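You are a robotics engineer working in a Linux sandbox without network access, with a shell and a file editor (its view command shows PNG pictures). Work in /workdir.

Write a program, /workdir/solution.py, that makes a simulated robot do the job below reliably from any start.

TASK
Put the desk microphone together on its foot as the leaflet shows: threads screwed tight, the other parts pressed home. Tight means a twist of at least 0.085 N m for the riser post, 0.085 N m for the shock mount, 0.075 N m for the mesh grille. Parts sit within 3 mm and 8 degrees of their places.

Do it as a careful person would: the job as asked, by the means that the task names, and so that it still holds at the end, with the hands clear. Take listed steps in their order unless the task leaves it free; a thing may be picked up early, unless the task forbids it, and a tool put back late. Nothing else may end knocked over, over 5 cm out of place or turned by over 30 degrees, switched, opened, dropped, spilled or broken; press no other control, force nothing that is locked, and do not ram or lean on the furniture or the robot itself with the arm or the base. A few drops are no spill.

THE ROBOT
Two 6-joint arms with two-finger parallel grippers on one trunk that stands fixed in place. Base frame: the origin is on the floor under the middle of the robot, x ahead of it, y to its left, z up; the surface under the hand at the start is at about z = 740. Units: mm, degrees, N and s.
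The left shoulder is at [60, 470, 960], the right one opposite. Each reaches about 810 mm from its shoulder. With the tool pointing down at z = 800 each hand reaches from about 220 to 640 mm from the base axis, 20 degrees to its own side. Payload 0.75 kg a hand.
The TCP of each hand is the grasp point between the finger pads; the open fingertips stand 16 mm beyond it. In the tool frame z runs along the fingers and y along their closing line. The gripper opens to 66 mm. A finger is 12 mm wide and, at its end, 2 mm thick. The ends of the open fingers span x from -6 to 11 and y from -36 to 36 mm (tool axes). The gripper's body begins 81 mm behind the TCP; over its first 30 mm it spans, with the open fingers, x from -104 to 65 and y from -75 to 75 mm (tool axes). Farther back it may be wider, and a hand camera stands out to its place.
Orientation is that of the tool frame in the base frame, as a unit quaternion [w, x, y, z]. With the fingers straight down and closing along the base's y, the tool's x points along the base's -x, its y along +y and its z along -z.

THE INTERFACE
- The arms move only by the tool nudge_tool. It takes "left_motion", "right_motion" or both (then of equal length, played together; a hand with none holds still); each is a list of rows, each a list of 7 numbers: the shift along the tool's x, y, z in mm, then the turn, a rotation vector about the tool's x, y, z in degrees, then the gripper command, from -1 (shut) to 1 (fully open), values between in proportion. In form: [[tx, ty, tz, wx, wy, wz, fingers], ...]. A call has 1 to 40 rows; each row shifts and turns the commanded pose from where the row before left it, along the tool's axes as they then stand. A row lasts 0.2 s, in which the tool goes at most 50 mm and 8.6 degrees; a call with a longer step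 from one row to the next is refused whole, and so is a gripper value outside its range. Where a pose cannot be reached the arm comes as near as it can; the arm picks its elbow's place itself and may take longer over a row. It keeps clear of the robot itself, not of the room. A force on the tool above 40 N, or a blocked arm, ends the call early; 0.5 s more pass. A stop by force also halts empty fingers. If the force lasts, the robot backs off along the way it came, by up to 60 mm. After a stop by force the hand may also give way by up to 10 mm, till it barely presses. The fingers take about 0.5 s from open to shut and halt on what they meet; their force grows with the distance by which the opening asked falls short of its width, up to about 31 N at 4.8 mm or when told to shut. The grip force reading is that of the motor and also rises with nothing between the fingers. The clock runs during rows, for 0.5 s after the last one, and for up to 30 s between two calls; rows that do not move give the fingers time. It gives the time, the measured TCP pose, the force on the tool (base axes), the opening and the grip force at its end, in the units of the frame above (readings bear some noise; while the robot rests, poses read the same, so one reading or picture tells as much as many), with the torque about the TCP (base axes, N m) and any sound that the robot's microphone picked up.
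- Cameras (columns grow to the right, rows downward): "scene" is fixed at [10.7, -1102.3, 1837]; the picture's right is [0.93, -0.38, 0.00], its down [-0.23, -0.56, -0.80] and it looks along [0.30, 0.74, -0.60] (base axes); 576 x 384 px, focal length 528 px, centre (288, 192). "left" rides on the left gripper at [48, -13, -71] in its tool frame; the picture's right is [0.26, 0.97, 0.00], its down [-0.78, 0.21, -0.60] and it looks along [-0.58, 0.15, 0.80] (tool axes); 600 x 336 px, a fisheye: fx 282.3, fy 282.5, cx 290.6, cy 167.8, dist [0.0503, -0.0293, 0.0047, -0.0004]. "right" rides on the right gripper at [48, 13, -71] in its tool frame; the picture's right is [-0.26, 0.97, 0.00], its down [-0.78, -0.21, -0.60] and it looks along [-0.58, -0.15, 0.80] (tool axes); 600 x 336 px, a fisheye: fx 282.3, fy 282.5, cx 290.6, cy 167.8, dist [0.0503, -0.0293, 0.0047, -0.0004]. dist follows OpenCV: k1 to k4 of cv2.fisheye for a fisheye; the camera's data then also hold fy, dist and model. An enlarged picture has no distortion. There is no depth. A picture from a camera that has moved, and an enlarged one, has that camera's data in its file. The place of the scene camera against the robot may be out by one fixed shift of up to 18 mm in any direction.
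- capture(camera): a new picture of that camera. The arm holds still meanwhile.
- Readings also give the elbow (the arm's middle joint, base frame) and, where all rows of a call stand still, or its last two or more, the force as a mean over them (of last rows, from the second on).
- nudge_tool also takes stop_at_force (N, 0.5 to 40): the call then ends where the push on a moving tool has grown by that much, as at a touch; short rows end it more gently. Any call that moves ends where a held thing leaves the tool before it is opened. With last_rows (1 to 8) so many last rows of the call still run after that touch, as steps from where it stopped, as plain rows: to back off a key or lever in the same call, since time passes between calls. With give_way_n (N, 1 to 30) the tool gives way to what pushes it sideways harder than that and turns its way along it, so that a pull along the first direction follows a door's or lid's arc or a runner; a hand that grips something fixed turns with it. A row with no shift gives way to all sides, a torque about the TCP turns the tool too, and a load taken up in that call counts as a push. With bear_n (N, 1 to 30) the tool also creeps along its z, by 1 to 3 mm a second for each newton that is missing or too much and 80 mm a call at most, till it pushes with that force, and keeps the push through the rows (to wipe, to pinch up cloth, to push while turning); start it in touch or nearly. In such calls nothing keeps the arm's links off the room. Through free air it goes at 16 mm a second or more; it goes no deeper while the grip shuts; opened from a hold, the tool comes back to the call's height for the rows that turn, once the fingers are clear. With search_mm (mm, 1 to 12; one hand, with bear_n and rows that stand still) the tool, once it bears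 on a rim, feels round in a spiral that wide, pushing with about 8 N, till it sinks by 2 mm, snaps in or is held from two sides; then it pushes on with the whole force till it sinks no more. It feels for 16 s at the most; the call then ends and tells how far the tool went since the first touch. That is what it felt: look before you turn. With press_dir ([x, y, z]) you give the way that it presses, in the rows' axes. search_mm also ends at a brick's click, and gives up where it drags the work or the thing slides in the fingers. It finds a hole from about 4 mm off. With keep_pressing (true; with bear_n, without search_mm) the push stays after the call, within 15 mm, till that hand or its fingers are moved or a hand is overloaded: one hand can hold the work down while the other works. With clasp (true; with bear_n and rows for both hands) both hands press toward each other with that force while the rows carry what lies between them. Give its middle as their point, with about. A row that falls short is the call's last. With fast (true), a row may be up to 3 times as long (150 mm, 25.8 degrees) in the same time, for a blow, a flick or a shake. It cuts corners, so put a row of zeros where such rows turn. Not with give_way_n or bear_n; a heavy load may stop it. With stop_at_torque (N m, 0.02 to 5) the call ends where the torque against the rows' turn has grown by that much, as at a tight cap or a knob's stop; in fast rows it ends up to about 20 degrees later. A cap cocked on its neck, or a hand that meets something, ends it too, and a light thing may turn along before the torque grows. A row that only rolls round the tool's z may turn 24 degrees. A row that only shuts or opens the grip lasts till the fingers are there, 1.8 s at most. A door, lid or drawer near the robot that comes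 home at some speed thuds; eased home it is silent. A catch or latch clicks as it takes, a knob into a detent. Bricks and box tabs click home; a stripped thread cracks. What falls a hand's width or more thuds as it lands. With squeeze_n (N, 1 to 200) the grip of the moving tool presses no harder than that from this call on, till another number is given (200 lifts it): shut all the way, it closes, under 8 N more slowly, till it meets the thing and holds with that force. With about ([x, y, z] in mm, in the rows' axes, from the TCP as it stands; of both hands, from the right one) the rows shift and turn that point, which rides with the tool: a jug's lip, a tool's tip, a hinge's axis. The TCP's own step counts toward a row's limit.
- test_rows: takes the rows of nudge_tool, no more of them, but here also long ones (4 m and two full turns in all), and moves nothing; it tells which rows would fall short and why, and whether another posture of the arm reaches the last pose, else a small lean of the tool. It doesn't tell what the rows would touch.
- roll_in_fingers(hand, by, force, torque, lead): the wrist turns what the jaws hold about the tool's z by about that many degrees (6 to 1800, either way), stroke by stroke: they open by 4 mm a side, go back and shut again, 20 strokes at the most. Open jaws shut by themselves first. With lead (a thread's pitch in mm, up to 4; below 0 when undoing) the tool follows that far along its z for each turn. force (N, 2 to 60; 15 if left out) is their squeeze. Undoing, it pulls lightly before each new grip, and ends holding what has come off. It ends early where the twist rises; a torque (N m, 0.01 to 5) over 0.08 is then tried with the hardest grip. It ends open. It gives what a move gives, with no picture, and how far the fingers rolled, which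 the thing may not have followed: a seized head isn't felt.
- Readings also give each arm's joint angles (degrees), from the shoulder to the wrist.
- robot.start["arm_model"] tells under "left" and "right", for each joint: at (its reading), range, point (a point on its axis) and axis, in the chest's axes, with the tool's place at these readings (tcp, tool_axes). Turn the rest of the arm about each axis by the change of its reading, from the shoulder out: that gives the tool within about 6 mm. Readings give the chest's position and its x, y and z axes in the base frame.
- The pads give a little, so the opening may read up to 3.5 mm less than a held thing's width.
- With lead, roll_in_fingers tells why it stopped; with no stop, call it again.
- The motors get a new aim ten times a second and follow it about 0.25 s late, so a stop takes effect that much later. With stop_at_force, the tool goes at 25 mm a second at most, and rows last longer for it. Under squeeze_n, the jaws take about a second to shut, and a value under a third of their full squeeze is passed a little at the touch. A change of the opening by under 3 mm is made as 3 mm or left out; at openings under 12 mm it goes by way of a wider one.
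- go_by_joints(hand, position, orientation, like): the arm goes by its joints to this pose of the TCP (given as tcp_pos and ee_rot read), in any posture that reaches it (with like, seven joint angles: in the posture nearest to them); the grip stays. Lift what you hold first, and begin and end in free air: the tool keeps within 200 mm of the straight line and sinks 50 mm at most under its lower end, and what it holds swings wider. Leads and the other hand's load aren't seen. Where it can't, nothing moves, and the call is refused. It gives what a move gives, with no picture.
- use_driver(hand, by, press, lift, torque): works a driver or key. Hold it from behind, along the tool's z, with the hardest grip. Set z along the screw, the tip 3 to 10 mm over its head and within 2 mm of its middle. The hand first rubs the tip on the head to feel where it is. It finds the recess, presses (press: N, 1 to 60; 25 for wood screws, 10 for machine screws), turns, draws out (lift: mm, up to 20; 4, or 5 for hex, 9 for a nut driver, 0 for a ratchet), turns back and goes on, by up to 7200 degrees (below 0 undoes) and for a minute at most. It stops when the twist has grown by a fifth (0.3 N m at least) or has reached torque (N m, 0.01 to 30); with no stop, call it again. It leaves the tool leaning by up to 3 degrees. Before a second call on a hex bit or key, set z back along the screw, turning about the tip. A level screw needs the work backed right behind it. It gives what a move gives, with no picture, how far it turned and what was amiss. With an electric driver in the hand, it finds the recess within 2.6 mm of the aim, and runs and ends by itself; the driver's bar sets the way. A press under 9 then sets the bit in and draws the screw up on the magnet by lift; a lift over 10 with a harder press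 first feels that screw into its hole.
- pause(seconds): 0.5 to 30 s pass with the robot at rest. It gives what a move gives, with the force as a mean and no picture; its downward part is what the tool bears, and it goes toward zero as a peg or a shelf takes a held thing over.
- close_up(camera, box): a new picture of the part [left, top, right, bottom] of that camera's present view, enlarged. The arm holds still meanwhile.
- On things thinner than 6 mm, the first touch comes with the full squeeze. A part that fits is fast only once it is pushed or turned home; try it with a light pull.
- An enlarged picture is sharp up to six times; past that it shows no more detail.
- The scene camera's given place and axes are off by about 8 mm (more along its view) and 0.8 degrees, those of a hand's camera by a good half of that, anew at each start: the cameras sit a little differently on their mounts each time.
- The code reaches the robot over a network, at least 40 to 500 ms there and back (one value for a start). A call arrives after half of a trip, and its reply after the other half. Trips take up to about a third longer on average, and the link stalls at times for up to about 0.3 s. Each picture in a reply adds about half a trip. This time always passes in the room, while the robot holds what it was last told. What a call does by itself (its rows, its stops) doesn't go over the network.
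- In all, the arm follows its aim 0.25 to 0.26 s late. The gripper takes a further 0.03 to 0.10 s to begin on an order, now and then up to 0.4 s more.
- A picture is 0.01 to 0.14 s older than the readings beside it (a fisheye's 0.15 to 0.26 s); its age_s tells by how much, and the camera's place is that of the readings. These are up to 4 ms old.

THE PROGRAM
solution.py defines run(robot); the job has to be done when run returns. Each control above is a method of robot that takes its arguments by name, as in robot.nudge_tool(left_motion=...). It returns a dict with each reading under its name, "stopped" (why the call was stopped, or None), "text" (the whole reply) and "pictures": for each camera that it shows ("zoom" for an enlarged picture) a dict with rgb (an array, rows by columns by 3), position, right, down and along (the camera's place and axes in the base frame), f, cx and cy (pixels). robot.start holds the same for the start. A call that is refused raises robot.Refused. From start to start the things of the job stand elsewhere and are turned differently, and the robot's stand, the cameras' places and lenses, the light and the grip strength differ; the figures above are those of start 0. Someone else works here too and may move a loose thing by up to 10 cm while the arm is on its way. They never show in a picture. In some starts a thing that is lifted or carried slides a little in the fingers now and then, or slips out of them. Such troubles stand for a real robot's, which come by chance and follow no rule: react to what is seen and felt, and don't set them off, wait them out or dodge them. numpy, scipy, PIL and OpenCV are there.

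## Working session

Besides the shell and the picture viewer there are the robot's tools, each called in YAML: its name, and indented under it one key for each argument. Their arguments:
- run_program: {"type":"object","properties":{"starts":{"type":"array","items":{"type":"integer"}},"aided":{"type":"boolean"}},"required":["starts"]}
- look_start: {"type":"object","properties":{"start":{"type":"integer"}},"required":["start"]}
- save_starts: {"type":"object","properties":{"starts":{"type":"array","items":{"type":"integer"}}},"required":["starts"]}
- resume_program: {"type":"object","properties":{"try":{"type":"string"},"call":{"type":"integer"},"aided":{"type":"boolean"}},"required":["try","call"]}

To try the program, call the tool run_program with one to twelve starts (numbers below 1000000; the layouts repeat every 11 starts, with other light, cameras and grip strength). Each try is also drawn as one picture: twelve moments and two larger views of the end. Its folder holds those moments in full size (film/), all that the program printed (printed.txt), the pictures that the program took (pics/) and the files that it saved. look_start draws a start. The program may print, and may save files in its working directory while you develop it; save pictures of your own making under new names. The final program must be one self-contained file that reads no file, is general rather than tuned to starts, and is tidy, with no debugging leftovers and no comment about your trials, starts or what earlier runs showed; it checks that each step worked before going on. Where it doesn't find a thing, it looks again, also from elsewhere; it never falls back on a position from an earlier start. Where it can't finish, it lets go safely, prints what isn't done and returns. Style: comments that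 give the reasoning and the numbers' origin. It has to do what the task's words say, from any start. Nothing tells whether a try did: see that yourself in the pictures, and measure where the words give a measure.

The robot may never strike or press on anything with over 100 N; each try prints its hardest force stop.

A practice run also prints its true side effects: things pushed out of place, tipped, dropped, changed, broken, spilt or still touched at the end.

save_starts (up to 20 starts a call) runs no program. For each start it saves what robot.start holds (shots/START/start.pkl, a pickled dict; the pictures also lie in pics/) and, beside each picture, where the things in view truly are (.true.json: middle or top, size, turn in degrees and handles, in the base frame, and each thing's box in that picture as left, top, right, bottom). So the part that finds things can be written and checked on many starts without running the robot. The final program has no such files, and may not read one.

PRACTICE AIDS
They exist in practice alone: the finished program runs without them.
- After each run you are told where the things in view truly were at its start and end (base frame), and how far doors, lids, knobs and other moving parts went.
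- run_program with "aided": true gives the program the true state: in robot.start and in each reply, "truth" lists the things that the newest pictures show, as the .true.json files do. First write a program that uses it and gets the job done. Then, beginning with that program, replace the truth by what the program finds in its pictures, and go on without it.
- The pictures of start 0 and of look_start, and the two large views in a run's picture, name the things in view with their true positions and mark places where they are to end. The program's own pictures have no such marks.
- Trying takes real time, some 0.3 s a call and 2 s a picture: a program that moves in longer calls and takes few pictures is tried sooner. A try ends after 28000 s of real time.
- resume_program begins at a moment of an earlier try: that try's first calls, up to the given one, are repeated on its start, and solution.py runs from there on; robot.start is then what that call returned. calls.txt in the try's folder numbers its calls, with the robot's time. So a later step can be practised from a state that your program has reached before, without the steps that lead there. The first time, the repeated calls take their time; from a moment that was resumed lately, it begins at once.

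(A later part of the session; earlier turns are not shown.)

```bash
cd /workdir; cat src/e_fit.py src/f_parts.py src/g_search.py src/h_plan.py
```

```text
def find_edges(view, pixels, across, reach, scale):
    """Edges in the picture across the expected lines: their offsets in pixels, and how clear they
    are from 0 to 1. Reach is in mm, scale in pixels per mm."""
    step = max(0.8, reach * scale / 12)
    offsets = step * np.arange(-14, 15)
    along = across[:, ::-1] * [1, -1]
    spread = max(1.5, 0.6 * scale) * np.linspace(-1.5, 1.5, 4)      # evens out grain and the mesh's holes
    places = pixels[:, None, None] + offsets[:, None, None] * across[:, None, None] + spread[:, None] * along[:, None, None]
    colours = cv2.remap(view.blurred(step), places.reshape(len(pixels), -1, 2).astype(np.float32), None,
                        cv2.INTER_LINEAR, borderMode=cv2.BORDER_REPLICATE).reshape(places.shape[:-1] + (3,)).mean(2)
    change = colours[:, 2:] - colours[:, :-2]
    # Shadows change only the brightness, so a change of hue counts three times as much.
    grey = change.mean(-1, keepdims=True)
    strength = np.sqrt(grey[..., 0] ** 2 + 9 * ((change - grey) ** 2).mean(-1))
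    before, here, after = strength[:, :-2], strength[:, 1:-1], strength[:, 2:]
    exact = offsets[2:-2] + step * np.clip((before - after) / (2 * (before + after - 2 * here) - 1e-9), -0.5, 0.5)
    return exact, (here >= before) * (here > after) * here ** 2 / (here ** 2 + 0.12 ** 2)


def match_lines(shape, pose, view, reach):
    """Pairs the shape's lines with edges in a view. Returns the points, the direction in which each
    is measured, its miss in mm, and how well an edge supports it."""
    eye = view.pose[0]
    points, along = shape.outline((eye - pose[0]) @ pose[1])
    points, along = points @ pose[1].T + pose[0], along @ pose[1].T
    pixels = view.project(points)
    free = view.free(pixels)
    points, along, pixels = points[free], along[free], pixels[free]
    if len(points) < 8:
        return np.zeros((0, 3)), np.zeros((0, 3)), np.zeros(0), np.zeros(0)
    across = unit(view.project(points + along) - pixels)[:, ::-1] * [1, -1]
    way = unit(np.cross(along, points - eye))
    scales = ((view.project(points + way) - pixels) * across).sum(-1)
    scale = np.median(np.abs(scales))
    offsets, clear = find_edges(view, pixels, across, reach, scale)
    weights = clear * np.exp(-0.5 * (offsets / max(0.4 * reach * scale, 0.9)) ** 2)
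    miss = (weights ** 2 * offsets).sum(1) / ((weights ** 2).sum(1) + 1e-9) / scales
    return points, way, miss, weights.max(1)


def fit_pose(shape, pose, views, reaches=(6, 4, 3, 2, 1.5, 1, 1), trust=(10.0, 20.0)):
    """Moves a shape till its lines lie on the edges in the views. Trust is how far the first pose
    may be out, in mm and degrees. Returns the pose and the share of its lines that edges support."""
    prior = np.diag(np.repeat(1 / np.square(trust), 3))
    total = np.zeros(6)
    support = np.zeros(0)
    for reach in reaches:
        middle = pose[0] + pose[1] @ shape.middle
        A, b, support = prior.copy(), -prior @ total, np.zeros(0)
        for view in views:
            points, way, miss, weight = match_lines(shape, pose, view, reach)
            J = np.hstack([way, np.radians(np.cross(points - middle, way))])
            # Errors along a line go together, so a view counts as some 20 measurements. Each is
            # as good as 1/600 of the camera's distance, or as a third of the reach.
            error = np.hypot(norm(middle - view.pose[0]) / 600, reach / 3)
            w = weight * 20 / max(len(points), 60) / error ** 2
            A, b, support = A + J.T @ (J * w[:, None]), b + J.T @ (w * miss), np.r_[support, weight]
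        change = np.linalg.solve(A, b)
        total += change
        R = turn(change[3:]) @ pose[1]
        pose = middle + change[:3] - R @ shape.middle, R
    return pose, support.mean() if len(support) else 0.0
# Brightness, warmth and greenness of a colour in logs. They are taken against the board's colour
# in the same camera, which cancels the light and the camera's cast.
TO_TONES = np.array([[1 / 3, 1 / 3, 1 / 3], [1, 0, -1], [-0.5, 1, -0.5]], np.float32).T
# Their mean and spread for each material, measured in pictures under a dozen different lights.
TONES = {"black": ((-1.3, -0.18, -0.04), (0.5, 0.09, 0.03)), "steel": ((-0.35, -0.12, -0.02), (0.27, 0.08, 0.02)),
         "satin": ((-0.35, 0.3, 0.06), (0.25, 0.11, 0.025)), "gold": ((-0.65, 1.0, 0.33), (0.25, 0.3, 0.1)),
         "white": ((-0.15, -0.03, 0), (0.22, 0.08, 0.02)), "orange": ((-0.55, 0.9, 0.07), (0.25, 0.26, 0.08))}
# The same for the board and the table, in the light and in the shade.
BACKDROP = [((0, 0, 0), (0.08, 0.02, 0.012)), ((-0.25, 0.03, 0.005), (0.2, 0.035, 0.015)),
            ((-0.07, 0.18, 0.03), (0.09, 0.04, 0.012)), ((-0.3, 0.2, 0.035), (0.2, 0.05, 0.015))]

# The parts, measured in close pictures of them from several sides.
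STUD = [(4.75, 0, 0, "steel"), (4.75, 10, 0, "steel"), (4, 10.2, 0, "steel"), (4, 12, 1, "steel"), (0, 12, 0, "")]


def stud(height):
    return [(r, height + h, *rest) for r, h, *rest in STUD]


SHAPES = {
    "foot": Shape(
        Lathe((0, 0, 0, "black"), (64, 0, 0, "black"), (65, 1, 0, "black"), (65, 10, 0, "black"), (64.3, 11.3, 0, "black"),
              (62.5, 12, 0, "black"), (12, 12, 1, "black"), (12, 16, 1, "black"), *stud(16)),
        Box((-10.2, 43.2, 12), (10.2, 56.8, 32), "black"), step=4),
    "riser": Shape(
        Lathe((0, 12, 0, "black"), (4.9, 12, 0, "black"), (4.9, 0, 1, "steel"), (10, 0, 1, "steel"), (10, 13, 1, "steel"),
              (10, 40, 1, "steel"), *stud(40)), step=2),
    "mount": Shape(
        Lathe((0, 12, 0, "black"), (4.9, 12, 0, "black"), (4.9, 0, 0, "black"), (12, 0, 1, "black"), (12, 14, 0, "black"),
              (22, 14, 1, "black"), (22, 20, 0, "black"), (25, 26, 0, "black"), (29, 26, 1, "black"), (29, 38, 1, "black"), (26, 38, 1, "black"),
              (26, 27, 0, "black"), (22, 27, 0, "black"), (22, 32, 1, "black"), (19.3, 32, 1, "black"), (19.3, 18, 1, "black"), (0, 18, 0, ""))),
    "body": Shape(
        Lathe((0, 0, 0, "satin"), (17, 0, 1, "satin"), (19, 2, 0, "satin"), (19, 58, 1, "black"), (19, 62, 1, "black"), (16.3, 62, 0, "gold"),
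              (16.3, 70, 1, "gold"), (5.7, 70, 1, "black"), (5.7, 60, 0, "black"), (0, 60, 0, ""))),
    "capsule": Shape(
        Lathe((0, 0, 0, "gold"), (5.3, 0, 1, "gold"), (5.3, 10, 0, "white"), (12, 10, 0, "white"), (13, 11, 0, "white"), (13, 27, 0, "white"), (12, 28, 0, "white"),
              (11, 28, 1, "gold"), (11, 31, 1, "gold"), (0, 31, 0, "")), step=2),
    "grille": Shape(
        Lathe((0, 45, 0, "black"), (17, 35, 0, "black"), (17, 0, 1, "steel"), (20, 0, 1, "steel"), (19.8, 10, 1, "steel"), (19.7, 36, 0, "steel"),
              (18.4, 41.8, 0, "steel"), (14.3, 47.6, 0, "steel"), (7.4, 50.7, 0, "steel"), (0, 52, 0, ""))),
    "foam": Shape(
        Lathe((0, 50, 0, "orange"), (19, 40, 0, "orange"), (19, 0, 1, "orange"), (26, 0, 0, "orange"), (27, 2, 0, "orange"), (27, 38, 0, "orange"), (25, 47, 0, "orange"),
              (19, 55, 0, "orange"), (10, 59, 0, "orange"), (0, 60, 0, ""))),
    "filter": Shape(
        Box((-6, -2.3, 0), (6, 2.3, 18), "steel"), Box((-7.4, -6.3, 19), (7.4, 6.3, 53.5), "black", False),
        Lathe((0, 50, 0, "black"), (3.5, 50, 0, "black"), (3.5, 121, 0, "black"), (0, 121, 0, "")),
        Lathe((0, -2, 0, "black"), (33, -2, 0, "black"), (33, -4, 1, "black"), (38, -4, 1, "black"), (38, 4, 1, "black"), (33, 4, 1, "black"),
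              (33, 2, 0, "black"), (0, 2, 0, ""), place=(158 * UP, frame(Y, UP))), step=4),
}
TELLING = {"foot": ["black"], "foam": ["orange"], "filter": ["black"], "mount": ["black"], "body": ["satin", "gold"],
           "capsule": ["gold"], "grille": ["steel"], "riser": ["steel"]}      # large parts first: they may hide or mimic small ones
# ---------------------------------------------------------------------------------------------
# Searching pictures for a part whose place is unknown, or known only roughly
# ---------------------------------------------------------------------------------------------

SPREADS = (3.0, 1.3)               # mm by which edges are smeared for the rough and the fine search


def board_tone(views, board):
    grid = board[0] + np.array([[x, y, 0] for x in range(-120, 121, 8) for y in range(-240, 241, 8)]) @ board[1].T
    pixels = [(view, view.project(grid)) for view in views]
    return np.median(np.vstack([view.sample(view.log, at[view.free(at)]) for view, at in pixels]), 0) @ TO_TONES


class Clues:
    """A view at half its size, as how much each pixel looks like each material and like an edge."""

    def __init__(self, view):
        self.view = view
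        tones = view.log @ TO_TONES - view.arm.tone.astype(np.float32)
        small = cv2.pyrDown(tones)
        odds = lambda mean, spread: np.exp(-0.5 * (((small - np.float32(mean)) / np.float32(spread)) ** 2).sum(-1)) / np.prod(spread)
        other = 3 + 2 * sum(odds(*tone) for tone in BACKDROP)      # 3: the odds of any odd colour
        self.colour = np.stack([1 - other / (other + odds(*tone)) for tone in TONES.values()], -1).astype(np.float16)

        def slope(blur):
            """The gradient with its angle doubled, so that both signs of an edge are the same."""
            smooth = cv2.GaussianBlur(tones * np.float32([1, 1.2, 1.4]), (0, 0), blur)
            squared = ((cv2.Sobel(smooth, -1, 1, 0) + 1j * cv2.Sobel(smooth, -1, 0, 1)) ** 2).sum(-1) / 64
            return squared, np.sqrt(np.abs(squared))

        squared, fine = slope(1.2)
        sharp = np.maximum(fine - 1.2 * slope(3.5)[1], 0) ** 2      # a shadow's rim is as steep at both blurs
        edge = squared / (fine ** 2 + 1e-9) * sharp / (sharp + 0.012 ** 2)
        edge = cv2.pyrDown(np.dstack([edge.real, edge.imag]))
        scale = view.f / 2 / max(view.distance, 120)
        self.edges = [np.clip(cv2.GaussianBlur(edge, (0, 0), s * scale) * np.hypot(1, 1.4 * s * scale), -1, 1).astype(np.float16)
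                      for s in SPREADS]
        self.usable = view.hidden[::2, ::2] == 0
        self.usable[[0, -1]] = self.usable[:, [0, -1]] = False

    def index(self, pixels):
        u, v = np.moveaxis(np.clip(pixels / 2 + 0.5, 0, np.array(self.usable.shape[::-1]) - 1).astype(np.int32), -1, 0)
        return v, u


def likeness(shape, middles, axes, clues, usable, level):
    """How well many poses of a shape, given by its middle and axes, explain the views: the share
    of its lines that lie on edges plus the share of its surface that has its colour."""
    sums, weights = np.zeros((2, len(middles))), np.full((2, len(middles)), 0.3)      # little seen, little believed
    for clue, free in zip(clues, usable):
        view = clue.view
        sight = view.pose[0] - middles
        near = np.flatnonzero(view.shows(view.project(middles), -20) & (norm(sight) < 480))
        if not len(near):
            continue
        R, points, materials = shape.aspects(axes[near], unit(sight[near]))
        pixels = view.project(points @ R.transpose(0, 2, 1) + middles[near, None])
        lines, ends, faces = np.split(pixels, 3, 1)
        along = (ends - lines) @ [1, 1j]
        along = along ** 2 / (np.abs(along) ** 2 + 1e-9)
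        lines, faces = clue.index(lines), clue.index(faces)
        edge = clue.edges[level][lines]
        found = -edge[..., 0] * along.real - edge[..., 1] * along.imag, clue.colour[(*faces, materials)]
        closeness = np.minimum(1, 250 / norm(sight[near])) ** 2
        for k, seen in enumerate((free[lines], free[faces])):
            sums[k, near] += closeness * (found[k] * seen).mean(1)
            weights[k, near] += closeness * seen.mean(1)
    return (sums / weights).T @ [1, 0.6]


def resting_axes(name):
    """The ways a part may come to rest on a flat top."""
    tilts = {"foot": (0,), "filter": (90,), "mount": (0, 57, 180)}.get(name, (0, 90, 180))
    return np.array([about_z(yaw) @ turn([tilt, 0, 0]) for tilt in tilts
                     for yaw in (range(0, 360, 15) if tilt % 180 or name == "foot" else [0])])


def search(bench, name, views, near=None, within=0.0):
    """The likeliest pose of a part, anywhere or within some distance of a point, and its score."""
    shape = bench.shapes[name]
    clues = [view.clues for view in views]
    # What other parts cover, or hide, neither speaks for this one nor against it.
    usable = [clue.usable & ~bench.covered(clue.view, but=name)[::2, ::2] for clue in clues]
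    pitch = 4 if 0 < within < 30 else 6
    spots = np.array([[x, y, 0.0] for x in range(200, 760, pitch) for y in range(-460, 461, pitch)])
    spots = spots[(bench.on_board(spots)[:, 0] < LEAFLET) & (True if near is None else norm((spots - near)[:, :2]) < within)]
    spots[:, 2] = bench.ground(spots)
    # Only places that show one of the part's telling colours are worth trying.
    telling = [k for k, material in enumerate(TONES) if material in TELLING[name]]
    votes, counts = np.zeros(len(spots)), np.full(len(spots), 0.5)
    for clue, free in zip(clues, usable):
        at = clue.index(clue.view.project(spots + 15 * UP))
        seen = free[at] & (norm(spots - clue.view.pose[0]) < 480)
        votes += seen * cv2.blur(clue.colour[..., telling].max(-1).astype(np.float32), (7, 7))[at]
        counts += seen
    promise = votes / counts
    spots = spots[np.argsort(-promise)[:700 if name in ("foot", "filter") else 350]]
    axes = resting_axes(name)
    hull = shape.points[::len(shape.points) // 200] - shape.middle
    middles = (spots[:, None] - (axes[:, 2] @ hull.T).min(1)[:, None] * UP).reshape(-1, 3)
    axes = np.tile(axes, (len(spots), 1, 1))
    scores = np.concatenate([likeness(shape, middles[i:i + 2000], axes[i:i + 2000], clues, usable, 0)
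                             for i in range(0, len(axes), 2000)] or [[]])
    # The best few that differ are shaken into place, which also finds a part that leans on an edge.
    chance = np.random.default_rng(0)
    found = []
    for _ in range(min(6, len(scores))):
        best = scores.argmax()
        middle, R = middles[best], axes[best]
        scores[(norm(middles - middle) < 12) & (norm(axes - R).max(1) < 0.7)] = -1
        for size in np.geomspace(4, 0.6, 9):
            steps = chance.normal(size=(2, 90, 3)) * size * (np.arange(90) > 0)[:, None]
            tried = middle + steps[0], Rotation.from_rotvec(1.4 * steps[1] / shape.radius).as_matrix() @ R
            points = tried[0][:, None] + hull @ tried[1].transpose(0, 2, 1)
            gap = (points[..., 2] - bench.ground(points)).min(1)
            afloat = np.maximum(0, gap - (12 if name == "filter" else 2))      # the filter has its rests
            score = likeness(shape, *tried, clues, usable, int(size < 1.8)) - 0.02 * (afloat + np.maximum(0, -2 - gap))
            middle, R = (each[score.argmax()] for each in tried)
        found.append((score.max(), (middle - R @ shape.middle, R)))
    score, pose = max(found, key=lambda item: item[0], default=(0.0, None))
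    return pose, score
# ---------------------------------------------------------------------------------------------
# Room to move, and grasps
# ---------------------------------------------------------------------------------------------

# The hand behind the fingers as balls (x, y, z, radius) in the tool frame, from side views of it:
# the rail, the wrist, and the block on its back. The camera's ball is added for each hand.
HAND_BALLS = np.array([(x, y, -94, 15) for x in (-12, 16) for y in range(-62, 63, 31)]
                      + [(0, 0, -130, 36), (0, 0, -165, 36), (0, 0, -200, 38), (-50, 0, -118, 20), (-88, 0, -116, 33)], float)
# What stands on the board, in its frame: two pegs and a ring, and the pop filter's two rests.
FIXTURES = [Box((x - a, y - b, 0), (x + a, y + b, h), "wood")
            for x, y, a, b, h in [(-55, 112, 4, 4, 8), (-40, 185, 4, 4, 8), (25, 105, 10, 10, 13), (78, -57, 12, 10, 10), (78, -185, 12, 10, 13)]]
# The robot's platform ends at x = 175 and z = 835; the robot guards it by its uncorrected readings.
PLATFORM = Box((-400, -900, 0), (190, 900, 848), "black")
LEAFLET = BOARD_HALF[0] + 45       # it leans back from at least this far behind the board's middle
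PAD = np.array([3.0, 0, 0])        # the pads' middle line lies beside the TCP

# Where each part is held: heights on it, its width there, and whether it is round there.
HOLDS = {"riser": ((27, 20), 20, True), "mount": ((32,), 58, True), "body": ((45, 35), 38, True),
         "capsule": ((20,), 26, True), "grille": ((25,), 40, True), "foam": ((28,), 54, True),
         "filter": ((38,), 15, False)}


class Bench:
    """What stands where, and how much room that leaves."""

    def __init__(self, board):
        self.board = board
        self.shapes, self.poses = dict(SHAPES), {}

    def on_board(self, points):
        return (points - self.board[0]) @ self.board[1]

    def ground(self, points):
        return np.where(np.all(np.abs(self.on_board(points)[..., :2]) < BOARD_HALF, -1), BOARD_Z, TABLE_Z)

    def middle(self, name):
        return self.poses[name][0] + self.poses[name][1] @ self.shapes[name].middle

    def covered(self, view, but, nearer_than=np.inf):
        """The pixels of a view that the other parts take up."""
        mask = np.zeros(view.rgb.shape[:2], np.uint8)
        for name, (p, R) in self.poses.items():
            if name != but and norm(self.middle(name) - view.pose[0]) < nearer_than:
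                for points in self.shapes[name].lumps:
                    points = points @ R.T + p
                    if ((points - view.pose[0]) @ view.pose[1][:, 2]).min() > 10:
                        fill(mask, view.project(points))
        return cv2.dilate(mask, np.ones((7, 7))) > 0

    def distance(self, points, but=()):
        """How far points are from the nearest thing."""
        local = self.on_board(points)
        found = [points[:, 2] - self.ground(points), PLATFORM.distance(points),
                 np.maximum(LEAFLET - local[:, 0], points[:, 2] - 1020)]
        found += [fixture.distance(local) for fixture in FIXTURES]
        for name, (p, R) in self.poses.items():
            shape = self.shapes[name]
            if name not in but and norm(points - p - R @ shape.middle).min() < shape.radius + 80:
                found.append(shape.distance((points - p) @ R))
        return np.min(found, 0)

    def room(self, arm, q, opening, held=None, but=()):
        """The least gap round the fingers and what they hold, (name, pose in the tool frame), and
        round the rest of the arm, which is modelled more coarsely and has to keep 6 mm more."""
        (p, R), joints, _ = arm.chain(q)
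        small = np.vstack(fingers(opening))
        if held:
            shape = SHAPES[held[0]]
            small = np.vstack([small, shape.points[::len(shape.points) // 150] @ held[1][1].T + held[1][0]])
        balls = np.vstack([HAND_BALLS, [54, 15 * arm.sign, -79, 14]])
        points = np.vstack([np.vstack([small, balls[:, :3]]) @ R.T + p, spaced(joints[2], joints[3], 50)])
        radii = np.r_[np.zeros(len(small)), balls[:, 3] + 6, np.full(6, 46.0)]
        return (self.distance(points, but) - radii).min()

    def route(self, arm, goal, held=None):
        """Postures that lead to a goal with 25 mm of room, or near its ends as much as they have.
        Where the direct way is blocked, the arm is raised at the shoulder."""
        room = lambda q: self.room(arm, q, arm.width, held)
        share = np.linspace(0, 1, 25)[1:-1]
        for first, second in ((0, 0), (12, 12), (25, 25), (40, 40)):
            stops = [arm.q] + [q - lift * np.eye(6)[1] for q, lift in ((arm.q, first), (goal, second)) if lift] + [goal]
            stops = [np.clip(q, JOINT_LOW + arm.offset + 3, JOINT_HIGH + arm.offset - 3) for q in stops]
            if all(min(room(a + k * (b - a)) for k in share) > min(room(a) - 2, room(b) - 2, 25) for a, b in zip(stops, stops[1:])):
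                return stops[1:]
        raise Trouble(f"no free way for the {arm.side} arm")

    def travel(self, arm, goal, held=None):
        for stop in self.route(arm, goal, held):
            start = arm.q
            legs = int(np.abs((stop - start) / [50, 50, 60, 100, 90, 130]).max()) + 1      # the robot refuses wide swings
            for k in np.arange(1, legs + 1) / legs:
                arm.jump(start + k * (stop - start))


def awkwardness(q):
    """A cost of a posture: a stretched elbow and a straight or twisted wrist make it less exact."""
    return max(0, 40 - q[2]) / 12 + max(0, 25 - abs(q[4])) / 8 + (q[3] / 90) ** 2 + (q[5] / 170) ** 4 + (q[5] / 200) ** 2


def best_posture(arm, pose):
    return min(arm.postures(pose, spare=8), key=awkwardness, default=None)


def backed(pose, by):
    """The pose drawn back along its own z."""
    return shifted(pose, -by * pose[1][:, 2])


def hold_pose(slant, side, flip, height, depth):
    """The tool's pose in a part's frame. The tool comes slanted from the part's top toward one of
    its sides; the part's axis passes the pads at a depth beyond the TCP."""
    R = about_z(side) @ about_y(slant) @ TOOL_DOWN @ about_z(180 * flip)
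    return height * UP - R @ (PAD * (slant != 0) + depth * UP), R


def opening_for(name):
    return min(OPEN, HOLDS[name][1] + 16)


APPROACH = 60.0                    # how far back along the tool a grasp or a release begins and ends
Plan = collections.namedtuple("Plan", "cost arm pose q")


def grasps(bench, arm, name, slants):
    """Ways to take a part where it lies, the best first."""
    heights, _, is_round = HOLDS[name]
    found = []
    for slant, side, flip in itertools.product(slants, range(0, 360, 12) if is_round else (90, 270), (0, 1)):
        pose = compose(bench.poses[name], hold_pose(slant, side, flip, heights[0], 8))
        q = best_posture(arm, pose) if pose[1][2, 2] < -0.45 else None
        if q is not None:
            # A closing line that isn't level makes one finger touch first and roll the part.
            found.append((awkwardness(q) + 6 * abs(pose[1][2, 1]) + 2 * (1 + pose[1][2, 2]), slant, side, flip))
    for cost, slant, side, flip in sorted(found):
        for height, depth in itertools.product(heights, (4, 6, 8, 10)):
            pose = compose(bench.poses[name], hold_pose(slant, side, flip, height, depth))
            q = best_posture(arm, pose)
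            if q is None or bench.room(arm, q, opening_for(name), but=[name]) < 0.5:
                continue
            path = arm.line(backed(pose, APPROACH), step=12, start=q)
            if path and all(bench.room(arm, other, opening_for(name)) > 0.5 for other in [q] + path):
                yield Plan(cost, arm, pose, q)
                break


def free_spots(bench, arm, radius, but=()):
    """Flat places on the board or the table with room round them, the best for this arm first."""
    spots = np.array([[x, y, 0.0] for x in range(260, 560, 15) for y in range(-330, 331, 15)])
    spots[:, 2] = bench.ground(spots)
    local = bench.on_board(spots)
    to_edge = np.abs(Box([*-BOARD_HALF, -999], [*BOARD_HALF, 999], "").distance(local))
    to_fixtures = np.min([fixture.distance(local) for fixture in FIXTURES], 0)
    room = np.min([SHAPES[name].distance((spots + 12 * UP - p) @ R) for name, (p, R) in bench.poses.items() if name not in but], 0)
    reach = norm((spots - arm.shoulder)[:, :2])
    cost = np.abs(reach - 420) / 100 + np.maximum(0, 130 - room) / 25 + np.maximum(0, 330 - spots[:, 0]) / 40
    fit = (room > radius + 20) & (np.minimum(to_edge, to_fixtures) > radius) & (np.abs(reach - 410) < 130)
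    return [spots[i] for i in np.argsort(cost) if fit[i]]


def placings(bench, arm, name, held, poses):
    """Ways to put a held part into one of some poses, each with a cost of its own; the best first."""
    found = []
    for cost, pose in poses:
        pose = compose(pose, inverse(held))
        q = best_posture(arm, pose)
        if q is not None:
            found.append(Plan(cost + awkwardness(q), arm, pose, q))
    for plan in sorted(found, key=lambda plan: plan.cost):
        paths = [arm.line(end, start=plan.q) for end in (shifted(plan.pose, 40 * UP), backed(plan.pose, APPROACH))]
        if all(paths) and all(bench.room(arm, q, opening_for(name), but=[name]) > 1 for q in [plan.q, *paths[0], *paths[1]]):
            yield plan


def standing(spot):
    return [(0, (spot, about_z(yaw))) for yaw in range(0, 360, 15)]


def lying(arm, name, held, spot):
    """Poses on its side with the tool as upright as may be, the better the more its top then points
    to the arm: that is where the hand has to come from to stand it up."""
    shape = SHAPES[name]
    below = held[1][2] * [1, 1, 0]
    flat = frame(X, UP) @ frame(UP, -below).T
    low = ((shape.points - shape.middle) @ flat.T)[:, 2].min()
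    poses = [about_z(yaw) @ flat for yaw in range(0, 360, 15)]
    toward = (arm.shoulder - spot) * [1, 1, 0]
    return [(angle_between(R[:, 2], toward) / 30, (spot - low * UP - R @ shape.middle, R))
            for R in poses if angle_between(R[:, 2], toward) < 100]


def viewpoints(bench, arm, at, distance, held=None):
    """Postures from which the hand's camera sees a point, with the way it looks; the best first."""
    # The point is put toward the picture's top, clear of the fingers and of what they hold.
    sight = arm.mount[1] @ unit([0, -0.52 if held else -0.3, 1])
    found = []
    for tilt, side, roll in itertools.product((15, 35, 50, 62), range(0, 360, 30), (-60, 0, 60)):
        look = about_z(side) @ about_y(tilt) @ -UP
        R = about_z(bearing(at - arm.shoulder) + roll) @ TOOL_DOWN
        R = swing(R @ sight, look) @ R
        q = best_posture(arm, (at - look * distance - R @ arm.mount[0], R))
        if q is not None:
            found.append((awkwardness(q) + abs(tilt - 32) / 25 + np.abs(q - arm.q).max() / 150, q, look))
    for _, q, look in sorted(found, key=lambda item: item[0]):
        if bench.room(arm, q, max(arm.width, arm.opening), held) > 20:
            yield q, look
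```

```bash
cd /workdir; for f in log cached e7 e8 x x13 util gt ts; do echo "#### $f"; cat dev/$f.py; done; cat showtruth.py
```

```text
#### log


# ---- development harness (not part of the final program) ----
import pickle, time, traceback
np.set_printoptions(suppress=True, linewidth=200, precision=2)
class Log:
    def __init__(s,robot):
        s.r=robot; s.start=robot.start; s.Refused=robot.Refused; s.log=[('start',{},s.strip(robot.start))]; s.notes=[]; s.npic=0; s.truth={}; s.keep(robot.start)
    def keep(s,r):
        for t in r.get('truth') or []: s.truth[t['name']]=t
        s.t=r.get('time_s',getattr(s,'t',0))
    def strip(s,r):
        o={k:v for k,v in r.items() if k!='pictures'}
        o['pictures']={c:{k:v for k,v in p.items() if k!='rgb'} for c,p in r.get('pictures',{}).items()}
        return o
    def __getattr__(s,n):
        f=getattr(s.r,n)
        def g(**kw):
            r=f(**kw); s.log.append((n,kw,s.strip(r))); s.keep(r)
            if n=='close_up': r['pictures']['zoom']['n']=s.npic; s.npic+=1
            return r
        return g
    def save(s): pickle.dump(s.log,open('log.pkl','wb')); pickle.dump(VIEWS,open('views.pkl','wb'))
VIEWS=[]
_vi=View.__init__
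def _view_init(self,picture,pose,arm=None):
    _vi(self,picture,pose,arm); self.n=picture.get('n')
    VIEWS.append(dict(n=self.n,pose=pose,side=arm and arm.side,reading=arm and arm.reading,opening=arm and arm.width,cal=arm and (arm.offset.copy(),arm.shift.copy(),arm.mount)))
View.__init__=_view_init
#### cached
def cached(robot):
    import os
    f="/workdir/cal/"+"_".join("%.1f"%v for v in robot.start["pictures"]["scene"]["position"])+".pkl"
    import os
    key=np.array(robot.start['left_tcp_pos'])
    s=min(range(11),key=lambda i:norm(np.array(pickle.load(open(f'/workdir/shots/{i}/start.pkl','rb'))['left_tcp_pos'])-key))
    board,cal=pickle.load(open(f if os.path.exists(f) else f'/workdir/cal/{s}.pkl','rb'))
    arms=[Arm(robot,'left'),Arm(robot,'right')]
    for a,c in zip(arms,cal): a.offset,a.shift,a.mount=c
    for a in arms: a.jump(PARKED)
    return arms,board
#### e7
TN={'foot':'stand foot','riser':'riser post','mount':'shock mount','body':'microphone body','capsule':'microphone capsule','grille':'mesh grille','foam':'foam windscreen','filter':'pop filter'}
LOGF=open('dbg.txt','w')
def say(*a): print(*a,file=LOGF,flush=True)
def tr(robot,n): t=robot.truth[TN[n]]; return t['centre'],t['yaw'],t['tilt']
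def guess(robot,board,n):
    t=robot.truth[TN[n]]; off=np.r_[board[0][:2]-robot.truth['beige project board']['centre'][:2],0]
    R=about_z(t['yaw']+(180 if n=='foot' else 0))
    if t['tilt']>45: R=R@turn([90,0,0])
    return np.array(t['centre'])+off-R@SHAPES[n].middle,R
def measure(a,B,n,yaws=(0,),held=None,d=165):
    sh=SHAPES[n]; p,R=B.poses[n]; at=p+R@sh.middle; V=[]; looks=[]
    for q,look in viewpoints(B,a,at,d+(30 if n=='foot' else 0),held):
        if any(angle_between(look,o)<45 for o in looks): continue
        looks.append(look); B.travel(a,q,held); a.wait(1); V.append(a.look(at,sh.radius+15))
        if len(V)==2: break
    B.poses[n],s=max((fit_pose(sh,(at+d_-about_z(y)@R@sh.middle,about_z(y)@R),V) for y in yaws for d_ in ([0,0,0],[5,0,0],[-5,0,0],[0,5,0],[0,-5,0])),key=lambda r:r[1]); say('measure',n,len(V),B.poses[n][0],B.poses[n][1][:,2],round(s,2)); return V
def take(B,plan,n):
    a,g=plan.arm,plan.pose
    B.travel(a,a.nearest(backed(g,60),plan.q)); a.grip(opening_for(n)); a.move(backed(g,22),step=10); say('settle',a.settle(backed(g,22))); a.move(g,step=6); say('at',g[0]-a.pose[0],a.force)
    say('width',a.grip(0),a.force); held=compose(inverse(a.pose),B.poses.pop(n))
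    a.move(shifted(g,[0,0,40]),step=10,free=False); return inhand(a,n,held)
def inhand(a,n,held):
    sh=SHAPES[n]; P=compose(a.pose,held); a.wait(1); v=a.look(P[0]+P[1]@sh.middle,sh.radius+10)
    P,s=fit_pose(sh,compose(a.pose,held),[v],(4,3,2,1.5,1,1),(2,5)); h2=compose(inverse(a.pose),P); say('inhand',held[0],held[1][:,2],'->',h2[0],h2[1][:,2],round(s,2),a.width); return h2
def put(B,plan,n,held):
    a,g=plan.arm,plan.pose
    B.travel(a,a.nearest(shifted(g,40*UP),plan.q),(n,held)); a.move(shifted(g,[0,0,8]),step=8); a.settle(shifted(g,[0,0,8]),held[0],2); a.move(shifted(g,[0,0,-1.5]),step=3,free=False); say('down',g[0]-a.pose[0],a.force)
    B.poses[n]=compose(a.pose,held); a.grip(opening_for(n)); a.move(backed(g,60),step=10)
def fetch(B,a,n,yaws=(0,)):
    for k in range(4):
        measure(a,B,n,yaws); yaws=(0,); t0=time.time()
        plan=next(grasps(B,a,n,[0]),None)
        if plan: say('axial',plan.q); return take(B,plan,n)
        spots=free_spots(B,a,40,[n])[:1]
        for plan in grasps(B,a,n,[20,30,42,46,50,54,58,65]):
            h=compose(inverse(plan.pose),B.poses[n])
            if next(placings(B,a,n,h,standing(spots[0])),None): kind='stand'; break
        else: plan=next(grasps(B,a,n,range(60,140,10))); kind='lay'
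        say(kind,plan.q,spots[0],round(time.time()-t0,1)); h=take(B,plan,n)
        plan=next(placings(B,a,n,h,standing(spots[0]) if kind=='stand' else lying(a,n,h,spots[0]))); put(B,plan,n,h); say(tr(a.robot,n))
def fetch2(B,a,n):
    for k in range(5):
        try:
            B.poses[n]=guess(a.robot,B.board,n); return fetch(B,a,n,range(0,360,30) if tr(a.robot,n)[2]>45 else (0,))
        except Trouble as e:
            say('TROUBLE',e); a.grip(60); a.move(shifted(a.pose,30*UP)); a.look()
def rep(a,r,ref):
    a.take(r); say('  >',[l for l in r['text'].split('\n') if not l.startswith(('left_','right_','chest','time','truth'))][:3],r['stopped'],'pos',a.pose[0]+a.pose[1]@ref[1]-ref[0],'F',a.force,'w',a.width)
def present(a,B,n,held,seat,entry):
    plan=next(placings(B,a,n,held,standing(seat+entry*UP))); g=plan.pose
    B.travel(a,a.nearest(shifted(g,40*UP),plan.q),(n,held)); a.move(shifted(g,[0,0,4]),step=6); say('hover',a.settle(shifted(g,[0,0,4]),held[0]),a.q)
    return g
def bear(a,ref,rows=3,**kw):
    r=a.robot.nudge_tool(**{a.side+'_motion':[[0,0,0,0,0,0,2*a.opening/OPEN-1]]*rows},**kw); rep(a,r,ref); return r
def state_save(robot,tag,arms,B,**kw):
    pickle.dump(([{k:v for k,v in a.__dict__.items() if k!='robot'} for a in arms],B.board,B.poses,robot.truth,{k:v for k,v in robot.start.items()},kw),open(f'state_{tag}.pkl','wb')); say('STATE',tag,len(robot.log)-1)
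def state_load(robot,f):
    A,board,poses,truth,start,kw=pickle.load(open(f,'rb')); robot.start=start; robot.truth={**truth,**robot.truth}; arms=[]
    for d in A: a=Arm.__new__(Arm); a.__dict__.update(d); a.robot=robot; arms.append(a)
    B=Bench(board); B.poses=poses; return arms,B,kw
def watch(B,o,at,d=190):
    for q,look in viewpoints(B,o,at,d):
        if look[2]>-0.5 and look@unit((at-o.shoulder)*[1,1,0])>0.7: B.travel(o,q); return
    say('no watch')
#### e8
def roll(a,deg,**kw):
    n=int(np.ceil(abs(deg)/23.5)); f=2*a.opening/OPEN-1
    r=a.take(a.robot.nudge_tool(**{a.side+'_motion':[[0,0,0,0,0,deg/n,f]]*n},**kw))
    if r['stopped']: a.lose_aim()
    else: a.aim=a.aim[0],a.aim[1]@about_z(deg)
    return r
def extra(r): return [l for l in r['text'].split('\n') if not l.startswith(('left_','right_','chest','time','truth','left joints','right joints'))]
def resumed(robot,d,s):
    now=robot.start; robot.start=pickle.load(open(f'/workdir/shots/{s}/start.pkl','rb'))
    board,cal=pickle.load(open(f'/workdir/cal/{s}.pkl','rb'))
    arms=[Arm(robot,'left'),Arm(robot,'right')]
    L=pickle.load(open(f'/workdir/runs/{d}/log.pkl','rb'))
    for a,c in zip(arms,cal): a.offset,a.shift,a.mount=c; a.take(now); a.lose_aim()
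    B=Bench(board); robot.truth={t['name']:t for t in L[0][2]['truth']}
    for n in TN: B.poses[n]=guess(robot,board,n)
    return arms,B
def twist(a,point,deg,push=0,lead=1.6,**kw):
    """turn about the tool-z line through point (tool frame) with j1, j5 feed-forward"""
    q0=a.q; p0,R0=a.pose; c=p0+R0@point; n=int(abs(deg)/8.3)+1; aims=[]; a.lean[:]=0; a.trim[:]=0
    for k in np.arange(0,n+1)/n:
        q=q0+a.sign*deg*k*np.eye(6)[5]; p,R=a.forward(q); miss=c-p-R@point
        J=a.jacobian(q,point); use=[0,3,4]; A=np.vstack([J[:2,use],1.0*J[3:5,use],0.3*np.eye(3)])
        q[use]+=np.linalg.lstsq(A,np.r_[miss[:2],0,0,0,0,0],rcond=None)[0]
        aims.append(shifted(a.aim_for(q,-push*UP),-UP*lead*deg*k/360))
    if norm(aims[0][0]-a.aim[0])>1: a.send(aims[:1])
    try: return a.send(aims[1:],**kw)
    except Trouble as e: return a.robot.log[-1][2]
import copy
SEATS={'riser':18,'mount':60,'body':78,'capsule':138,'grille':140,'foam':140}
ENTRY={'riser':10,'mount':10,'body':14,'capsule':10,'grille':8,'foam':45}
def stack(names):
    P=list(SHAPES['foot'].pieces)
    for n in names:
        for p in SHAPES[n].pieces: p=copy.copy(p); p.place=(SEATS[n]*UP,np.eye(3)); P.append(p)
    return Shape(*P,step=3)
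def tz(a):
    return a.torque@a.forward(a.reading,True)[1][:,2]
def status(a,tag,n,ref,pt,r=None):
    robot=a.robot; r=r or robot.log[-1][2]
    say(tag,'q6 %.1f'%a.q[5],a.pose[0]+a.pose[1]@pt-ref,'F',a.force,'Tz %.2f'%tz(a),'w',a.width,*tr(robot,n),'foot',*tr(robot,'foot')[:2],[e[:70] for e in extra(r)[:3]])
def screw(a,n,axis,sq):
    w=HOLDS[n][1]; tot=0
    for k in range(9):
        a.grip(min(66,w+10)); roll(a,a.sign*(-140*a.sign-a.q[5])); R=frame(-UP,a.pose[1][:,1])
        a.settle((axis-R@PAD,R),PAD); pt=a.pose[1].T@(axis-a.pose[0])*[1,0,0]
        a.grip(0,squeeze_n=sq); a.wait(3); q0=a.q[5]
        r=twist(a,pt,260,5,stop_at_torque=0.1); tot+=abs(a.q[5]-q0); status(a,'stroke %d'%tot,n,axis,pt); axis=a.pose[0]+a.pose[1]@pt
        if r['stopped']:
            twist(a,pt,18,5); a.wait(3); A=a.q[5],tz(a); status(a,' on',n,axis,pt); a.grip(min(66,w+10)); a.wait(2); say(' twist',a.q[5]-A[0],tz(a)-A[1],*tr(a.robot,n))
            if tz(a)-A[1]>0.1: break
    a.grip(min(66,w+12),squeeze_n=200)
def insert(a,B,n,held,done):
    foot=B.poses['foot']; seat=foot[0]+SEATS[n]*UP; top=max(ENTRY[n],SHAPES['foot'].middle[2]*2-SEATS[n])
    plan=next(placings(B,a,n,held,standing(seat+(top+5)*UP))); g=shifted(plan.pose,-(top+5)*UP)
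    B.travel(a,a.nearest(shifted(g,(top+35)*UP),plan.q),(n,held)); h=shifted(g,(ENTRY[n]+4)*UP)
    a.move(shifted(g,(top+4)*UP),step=6); a.settle(shifted(g,(top+4)*UP),held[0]); a.move(h,step=5); say('hover',a.settle(h,held[0]),a.q)
    state_save(a.robot,'hover_'+n,ARMS,B,held=held,g=g,seat=seat)
    return g,seat
#### x
def run(robot):
    global ARMS
    robot=Log(robot)
    try:
        ARMS,B=resumed(robot,'015_start3',3); L=ARMS[0]; L.opening=0; L.jump(L.q); L.grip(36); L.move(shifted(L.pose,60*UP))
        del B.poses['riser']; done=['riser']
        for n in ('mount','body'):
            SHAPES['foot']=stack(done); f=robot.truth[TN['foot']]
            B.poses['foot']=np.array([f['centre'][0]-5,f['centre'][1]+1,747.5]),about_z(f['yaw']+180)
            measure(L,B,'foot'); say(tr(robot,'foot')); B.poses['foot']=B.poses['foot'][0],frame(UP,B.poses['foot'][1][:,1])
            held=fetch2(B,L,n); g,seat=insert(L,B,n,held,done); pt=held[0]
            for d in (ENTRY[n]-2,ENTRY[n]-6,ENTRY[n]-10):
                L.move(shifted(g,d*UP),step=2,free=False); status(L,'down %d'%d,n,seat,pt)
            if n=='mount':
                L.jump(L.q); screw(L,n,L.pose[0]+L.pose[1]@(pt*[1,1,0]),11)
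            else:
                for d in (0,-3,-6,-9,-12):
                    L.move(shifted(g,d*UP),step=2,free=False,rest=2); status(L,'down %d'%d,n,seat,pt)
                L.jump(L.q); L.grip(opening_for(n))
            L.move(shifted(L.pose,50*UP)); done.append(n); state_save(robot,'done_'+n,ARMS,B)
    except Exception: traceback.print_exc(file=LOGF)
    finally: robot.save()
#### x13
def key(robot): return '_'.join('%.1f'%v for v in robot.start['pictures']['scene']['position'])
def run(robot):
    robot=Log(robot)
    try:
        arms=[Arm(robot,'left'),Arm(robot,'right')]
        pic=robot.start['pictures']['scene']; b0=find_board(View(pic,camera_pose(pic)))
        for a in arms: a.jump(PARKED)
        pic=robot.capture(camera='scene')['pictures']['scene']; board=find_board(View(pic,camera_pose(pic))); say('rough',b0 and b0[0],board and board[0],robot.truth['beige project board']['centre'])
        board=b0 or board
        boards=[]; VV=[]
        for a in arms:
            views=[]
            for q in survey_postures(a,board):
                a.jump(q); a.wait(2); views.append(a.look())
            a.jump(PARKED); b,n=calibrate(a,views,board); boards.append(b); say(a.side,len(views),n,b[0],a.offset); VV+=views
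        board=join_arms(arms,boards); say('board',board[0],[a.shift for a in arms])
        pickle.dump((board,[(a.offset,a.shift,a.mount) for a in arms]),open(f'/workdir/cal/{key(robot)}.pkl','wb')); pickle.dump((board,[(a.offset,a.shift,a.mount) for a in arms]),open('cal.pkl','wb'))
        for v,n in zip(VV,VIEWS[2:]): a=v.arm; n['pose']=compose(a.forward(v.reading+a.offset),a.mount); n['cal']=(a.offset,a.shift,a.mount)
        B=Bench(board)
        for a in arms:
            for x,y in((-200,280),(-200,70),(-60,70),(60,70),(50,280),(-70,300)):
                at=board[0]+board[1]@[x,-a.sign*y,0]
                for q,look in viewpoints(B,a,at,320):
                    if look[2]<-0.6: B.travel(a,q); a.wait(1); a.look(); break
                else: say('no view',a.side,x,y)
            B.travel(a,PARKED)
    except Exception: traceback.print_exc(file=LOGF)
    finally: robot.save()
#### util
import numpy as np, json, glob, pickle, cv2
from PIL import Image
def loadpic(f):
    j=json.load(open(f[:-4]+'.json')); p={k:(np.array(v,float) if isinstance(v,list) else v) for k,v in j.items()}
    p['rgb']=np.array(Image.open(f).convert('RGB')); return p
def run(n): return glob.glob('/workdir/runs/%03d_*'%n)[0]
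def log(n): return pickle.load(open(run(n)+'/log.pkl','rb'))
def load_src(*names):
    import builtins
    g={}; exec(''.join(open('/workdir/'+n).read() for n in names),g); return g
class Fake:
    def __init__(s,d):
        s.L=pickle.load(open(d+'/log.pkl','rb')); s.start=s.L[0][2]
def aim_track(G,d,side):
    """(call index, name, aim joints, read joints, reply, rows)"""
    r=Fake(d); a=G['Arm'](r,side); aim=None; out=[]
    from scipy.spatial.transform import Rotation as Rot
    for i,(n,kw,rep) in enumerate(r.L):
        if n=='go_by_joints' and kw['hand']==side:
            w,x,y,z=kw['orientation']; aim=(np.array(kw['position']),Rot.from_quat([x,y,z,w]).as_matrix()); rows=0
        elif n=='nudge_tool' and side+'_motion' in kw and aim is not None:
            rows=len(kw[side+'_motion'])
            for row in kw[side+'_motion']: aim=(aim[0]+aim[1]@row[:3],aim[1]@G['turn'](row[3:6]))
        else: continue
        a.take(rep); out.append((i,n,a.nearest(aim,a.q),a.q,rep,rows))
    return out
def views(G,d):
    """View objects of a run, with the dev notes"""
    V=pickle.load(open(d+'/views.pkl','rb')); fs=sorted(glob.glob(d+'/pics/*zoom.png'),key=lambda f:int(f.split('/')[-1].split('_')[0])); out=[]
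    class A: pass
    for v in V:
        if v['n'] is None: continue
        a=None
        if v['side']: a=A(); a.side=v['side']; a.mount=v['cal'][2]; a.reading=v['reading']; a.width=v['opening']
        w=G['View'](loadpic(fs[v['n']]),v['pose'],a); w.note=v; w.file=fs[v['n']]
        out.append(w)
    return out
def rectify(v,o,ax,ay,xr,yr,s=4,step=10):
    x,y=np.meshgrid(np.arange(xr[0],xr[1],1/s),np.arange(yr[0],yr[1],1/s))
    px=v.project(o+x[...,None]*ax+y[...,None]*ay).astype(np.float32)
    im=cv2.remap(np.ascontiguousarray(v.rgb[...,::-1]),px,None,cv2.INTER_LINEAR)
    im=(255*(im/255.)**0.6).astype(np.uint8); g=im.copy()
    for a in range(-(-xr[0]//step)*step,xr[1],step):
        u=int((a-xr[0])*s); cv2.line(g,(u,0),(u,g.shape[0]),(0,0,255) if a==0 else (255,200,0),1)
    for a in range(-(-yr[0]//step)*step,yr[1],step):
        u=int((a-yr[0])*s); cv2.line(g,(0,u),(g.shape[1],u),(0,0,255) if a==0 else (255,200,0),1)
    im=cv2.addWeighted(im,0.65,g,0.35,0)
    for a in range(-(-xr[0]//(2*step))*2*step,xr[1],2*step): cv2.putText(im,str(a),(int((a-xr[0])*s),10),0,0.4,(0,0,0))
    for a in range(-(-yr[0]//(2*step))*2*step,yr[1],2*step): cv2.putText(im,str(a),(0,int((a-yr[0])*s)),0,0.4,(0,0,0))
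    return im

def overlay(v,items,gamma=0.7,col=(0,255,0),mask=True):
    im=(255*(v.rgb[...,::-1]/255.)**gamma).astype(np.uint8).copy()
    if mask:
        c,_=cv2.findContours(v.hidden,cv2.RETR_LIST,cv2.CHAIN_APPROX_SIMPLE); cv2.drawContours(im,c,-1,(255,0,255),1)
    for shape,pose in items:
        pts,_=shape.outline((v.pose[0]-pose[0])@pose[1])
        for u in v.project(pts@pose[1].T+pose[0]):
            if abs(u).max()<5000: cv2.circle(im,(int(u[0]*8),int(u[1]*8)),10,col,-1,cv2.LINE_AA,3)
    return im
def sheet(ims,cols,sc=1,f='/workdir/m.png'):
    H=max(i.shape[0] for i in ims); W=max(i.shape[1] for i in ims)
    ims=[cv2.copyMakeBorder(i,0,H-i.shape[0],0,W-i.shape[1],cv2.BORDER_CONSTANT) for i in ims]
    while len(ims)%cols: ims.append(ims[0]*0)
    m=np.vstack([np.hstack(ims[i:i+cols]) for i in range(0,len(ims),cols)])
    cv2.imwrite(f,cv2.resize(m,None,fx=sc,fy=sc,interpolation=cv2.INTER_AREA))
#### gt
import sys; sys.path.insert(0,'/workdir/dev')
from util import *
np.set_printoptions(suppress=True,precision=2,linewidth=200)
def src(): 
    g=load_src(*[f[len('/workdir/'):] for f in sorted(glob.glob('/workdir/src/*.py'))]); g['say']=lambda *a:None; return g
TN={'foot':'stand foot','riser':'riser post','mount':'shock mount','body':'microphone body','capsule':'microphone capsule','grille':'mesh grille','foam':'foam windscreen','filter':'pop filter'}
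def truths(d):
    L=pickle.load(open(d+'/log.pkl','rb')); T={}
    for n,kw,r in L:
        for t in r.get('truth') or []: T.setdefault(t['name'],[]).append(t)
    return T
if __name__=='__main__':
    G=src(); globals().update({k:v for k,v in G.items() if not k.startswith('__')}); out={}
    for s in range(11,22):
        d=f'runs/013_start{s}'; V=views(G,d); T=truths(d); board=pickle.load(open(d+'/cal.pkl','rb'))[0]
        off=np.r_[board[0][:2]-T['beige project board'][0]['centre'][:2],0]; out[s]={}; line=''
        for n in TN:
            a,t=T[TN[n]][0],T[TN[n]][-1]; moved=norm(np.subtract(a['centre'],t['centre']))>5; sh=SHAPES[n]; c=np.array(a['centre'])+off
            W=sorted([v for v in V if v.free(v.project(c)) and (c-v.pose[0])@v.pose[1][:,2]>50],key=lambda v:norm(v.pose[0]-c))[:5]
            t=a
            if n=='foot': Rs=[about_z(t['yaw']+180)]
            elif n=='filter': Rs=[about_z(t['yaw'])@turn([90,0,0])]
            elif t['tilt']<20: Rs=[np.eye(3)]
            else: Rs=[about_z(t['yaw']+k)@turn([t['tilt'],0,0]) for k in (0,90,180,270)]
            P,sup=max((fit_pose(sh,(c-R@sh.middle,R),W) for R in Rs),key=lambda r:r[1])
            out[s][n]=P,sup,moved; line+=f" {n}:{sup:.2f}{'M' if moved else ''}({norm(P[0]+P[1]@sh.middle-c):.0f},{len(W)})"
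        print(s,line,flush=True)
    pickle.dump(out,open('/workdir/dev/gt.pkl','wb'))
#### ts
import sys,time; sys.path.insert(0,'/workdir/dev')
from gt import *
G=src(); globals().update({k:v for k,v in G.items() if not k.startswith('__')}); GT=pickle.load(open('dev/gt.pkl','rb'))
for s in map(int,sys.argv[1:]):
    d=f'runs/013_start{s}'; V=views(G,d); board=pickle.load(open(d+'/cal.pkl','rb'))[0]; B=Bench(board); t0=time.time()
    for side in('left','right'):
        W=[v for v in V if v.arm.side==side]; t=board_tone(W[:8],board)
        for v in W: v.arm.tone=t
    for v in V: v.clues
    line='%d (%.1fs)'%(s,time.time()-t0); t0=time.time()
    for n in TELLING:
        P,sc=search(B,n,V); g=GT[s][n][0]; sh=SHAPES[n]; B.poses[n]=P
        e=norm(P[0]+P[1]@sh.middle-g[0]-g[1]@sh.middle); a=angle_between(P[1][:,2],g[1][:,2]) if n!='foot' else angle_between(P[1][:,1],g[1][:,1])
        line+=' %s %.2f %.0f/%.0f%s'%(n[:4],sc,e,a,'!!' if e>5 or a>12 else '')
    print(line,'%.1fs'%(time.time()-t0),flush=True)
import json,sys,pickle
for i in map(int,sys.argv[1:]):
    th={}
    for c in ['scene','left','right']:
        for t in json.load(open(f'shots/{i}/pics/000_{c}.true.json'))['things']:
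            th[t['name']]=t
    s=pickle.load(open(f'shots/{i}/start.pkl','rb'))
    print('start',i,'L',s['left_tcp_pos'],'R',s['right_tcp_pos'],'chest',s['chest position'],s['chest axes'][0],'cam',s['scene']['position'] if 'scene' in s else s['pictures']['scene']['position'])
    for n in sorted(th):
        t=th[n]; print('   %-22s'%n,t['centre'],t['size'],'yaw',t['yaw'],'tilt',t['tilt'],t['foot_top_z'],{k:v for k,v in t.items() if k not in('name','centre','size','yaw','tilt','foot_top_z','box')})
```

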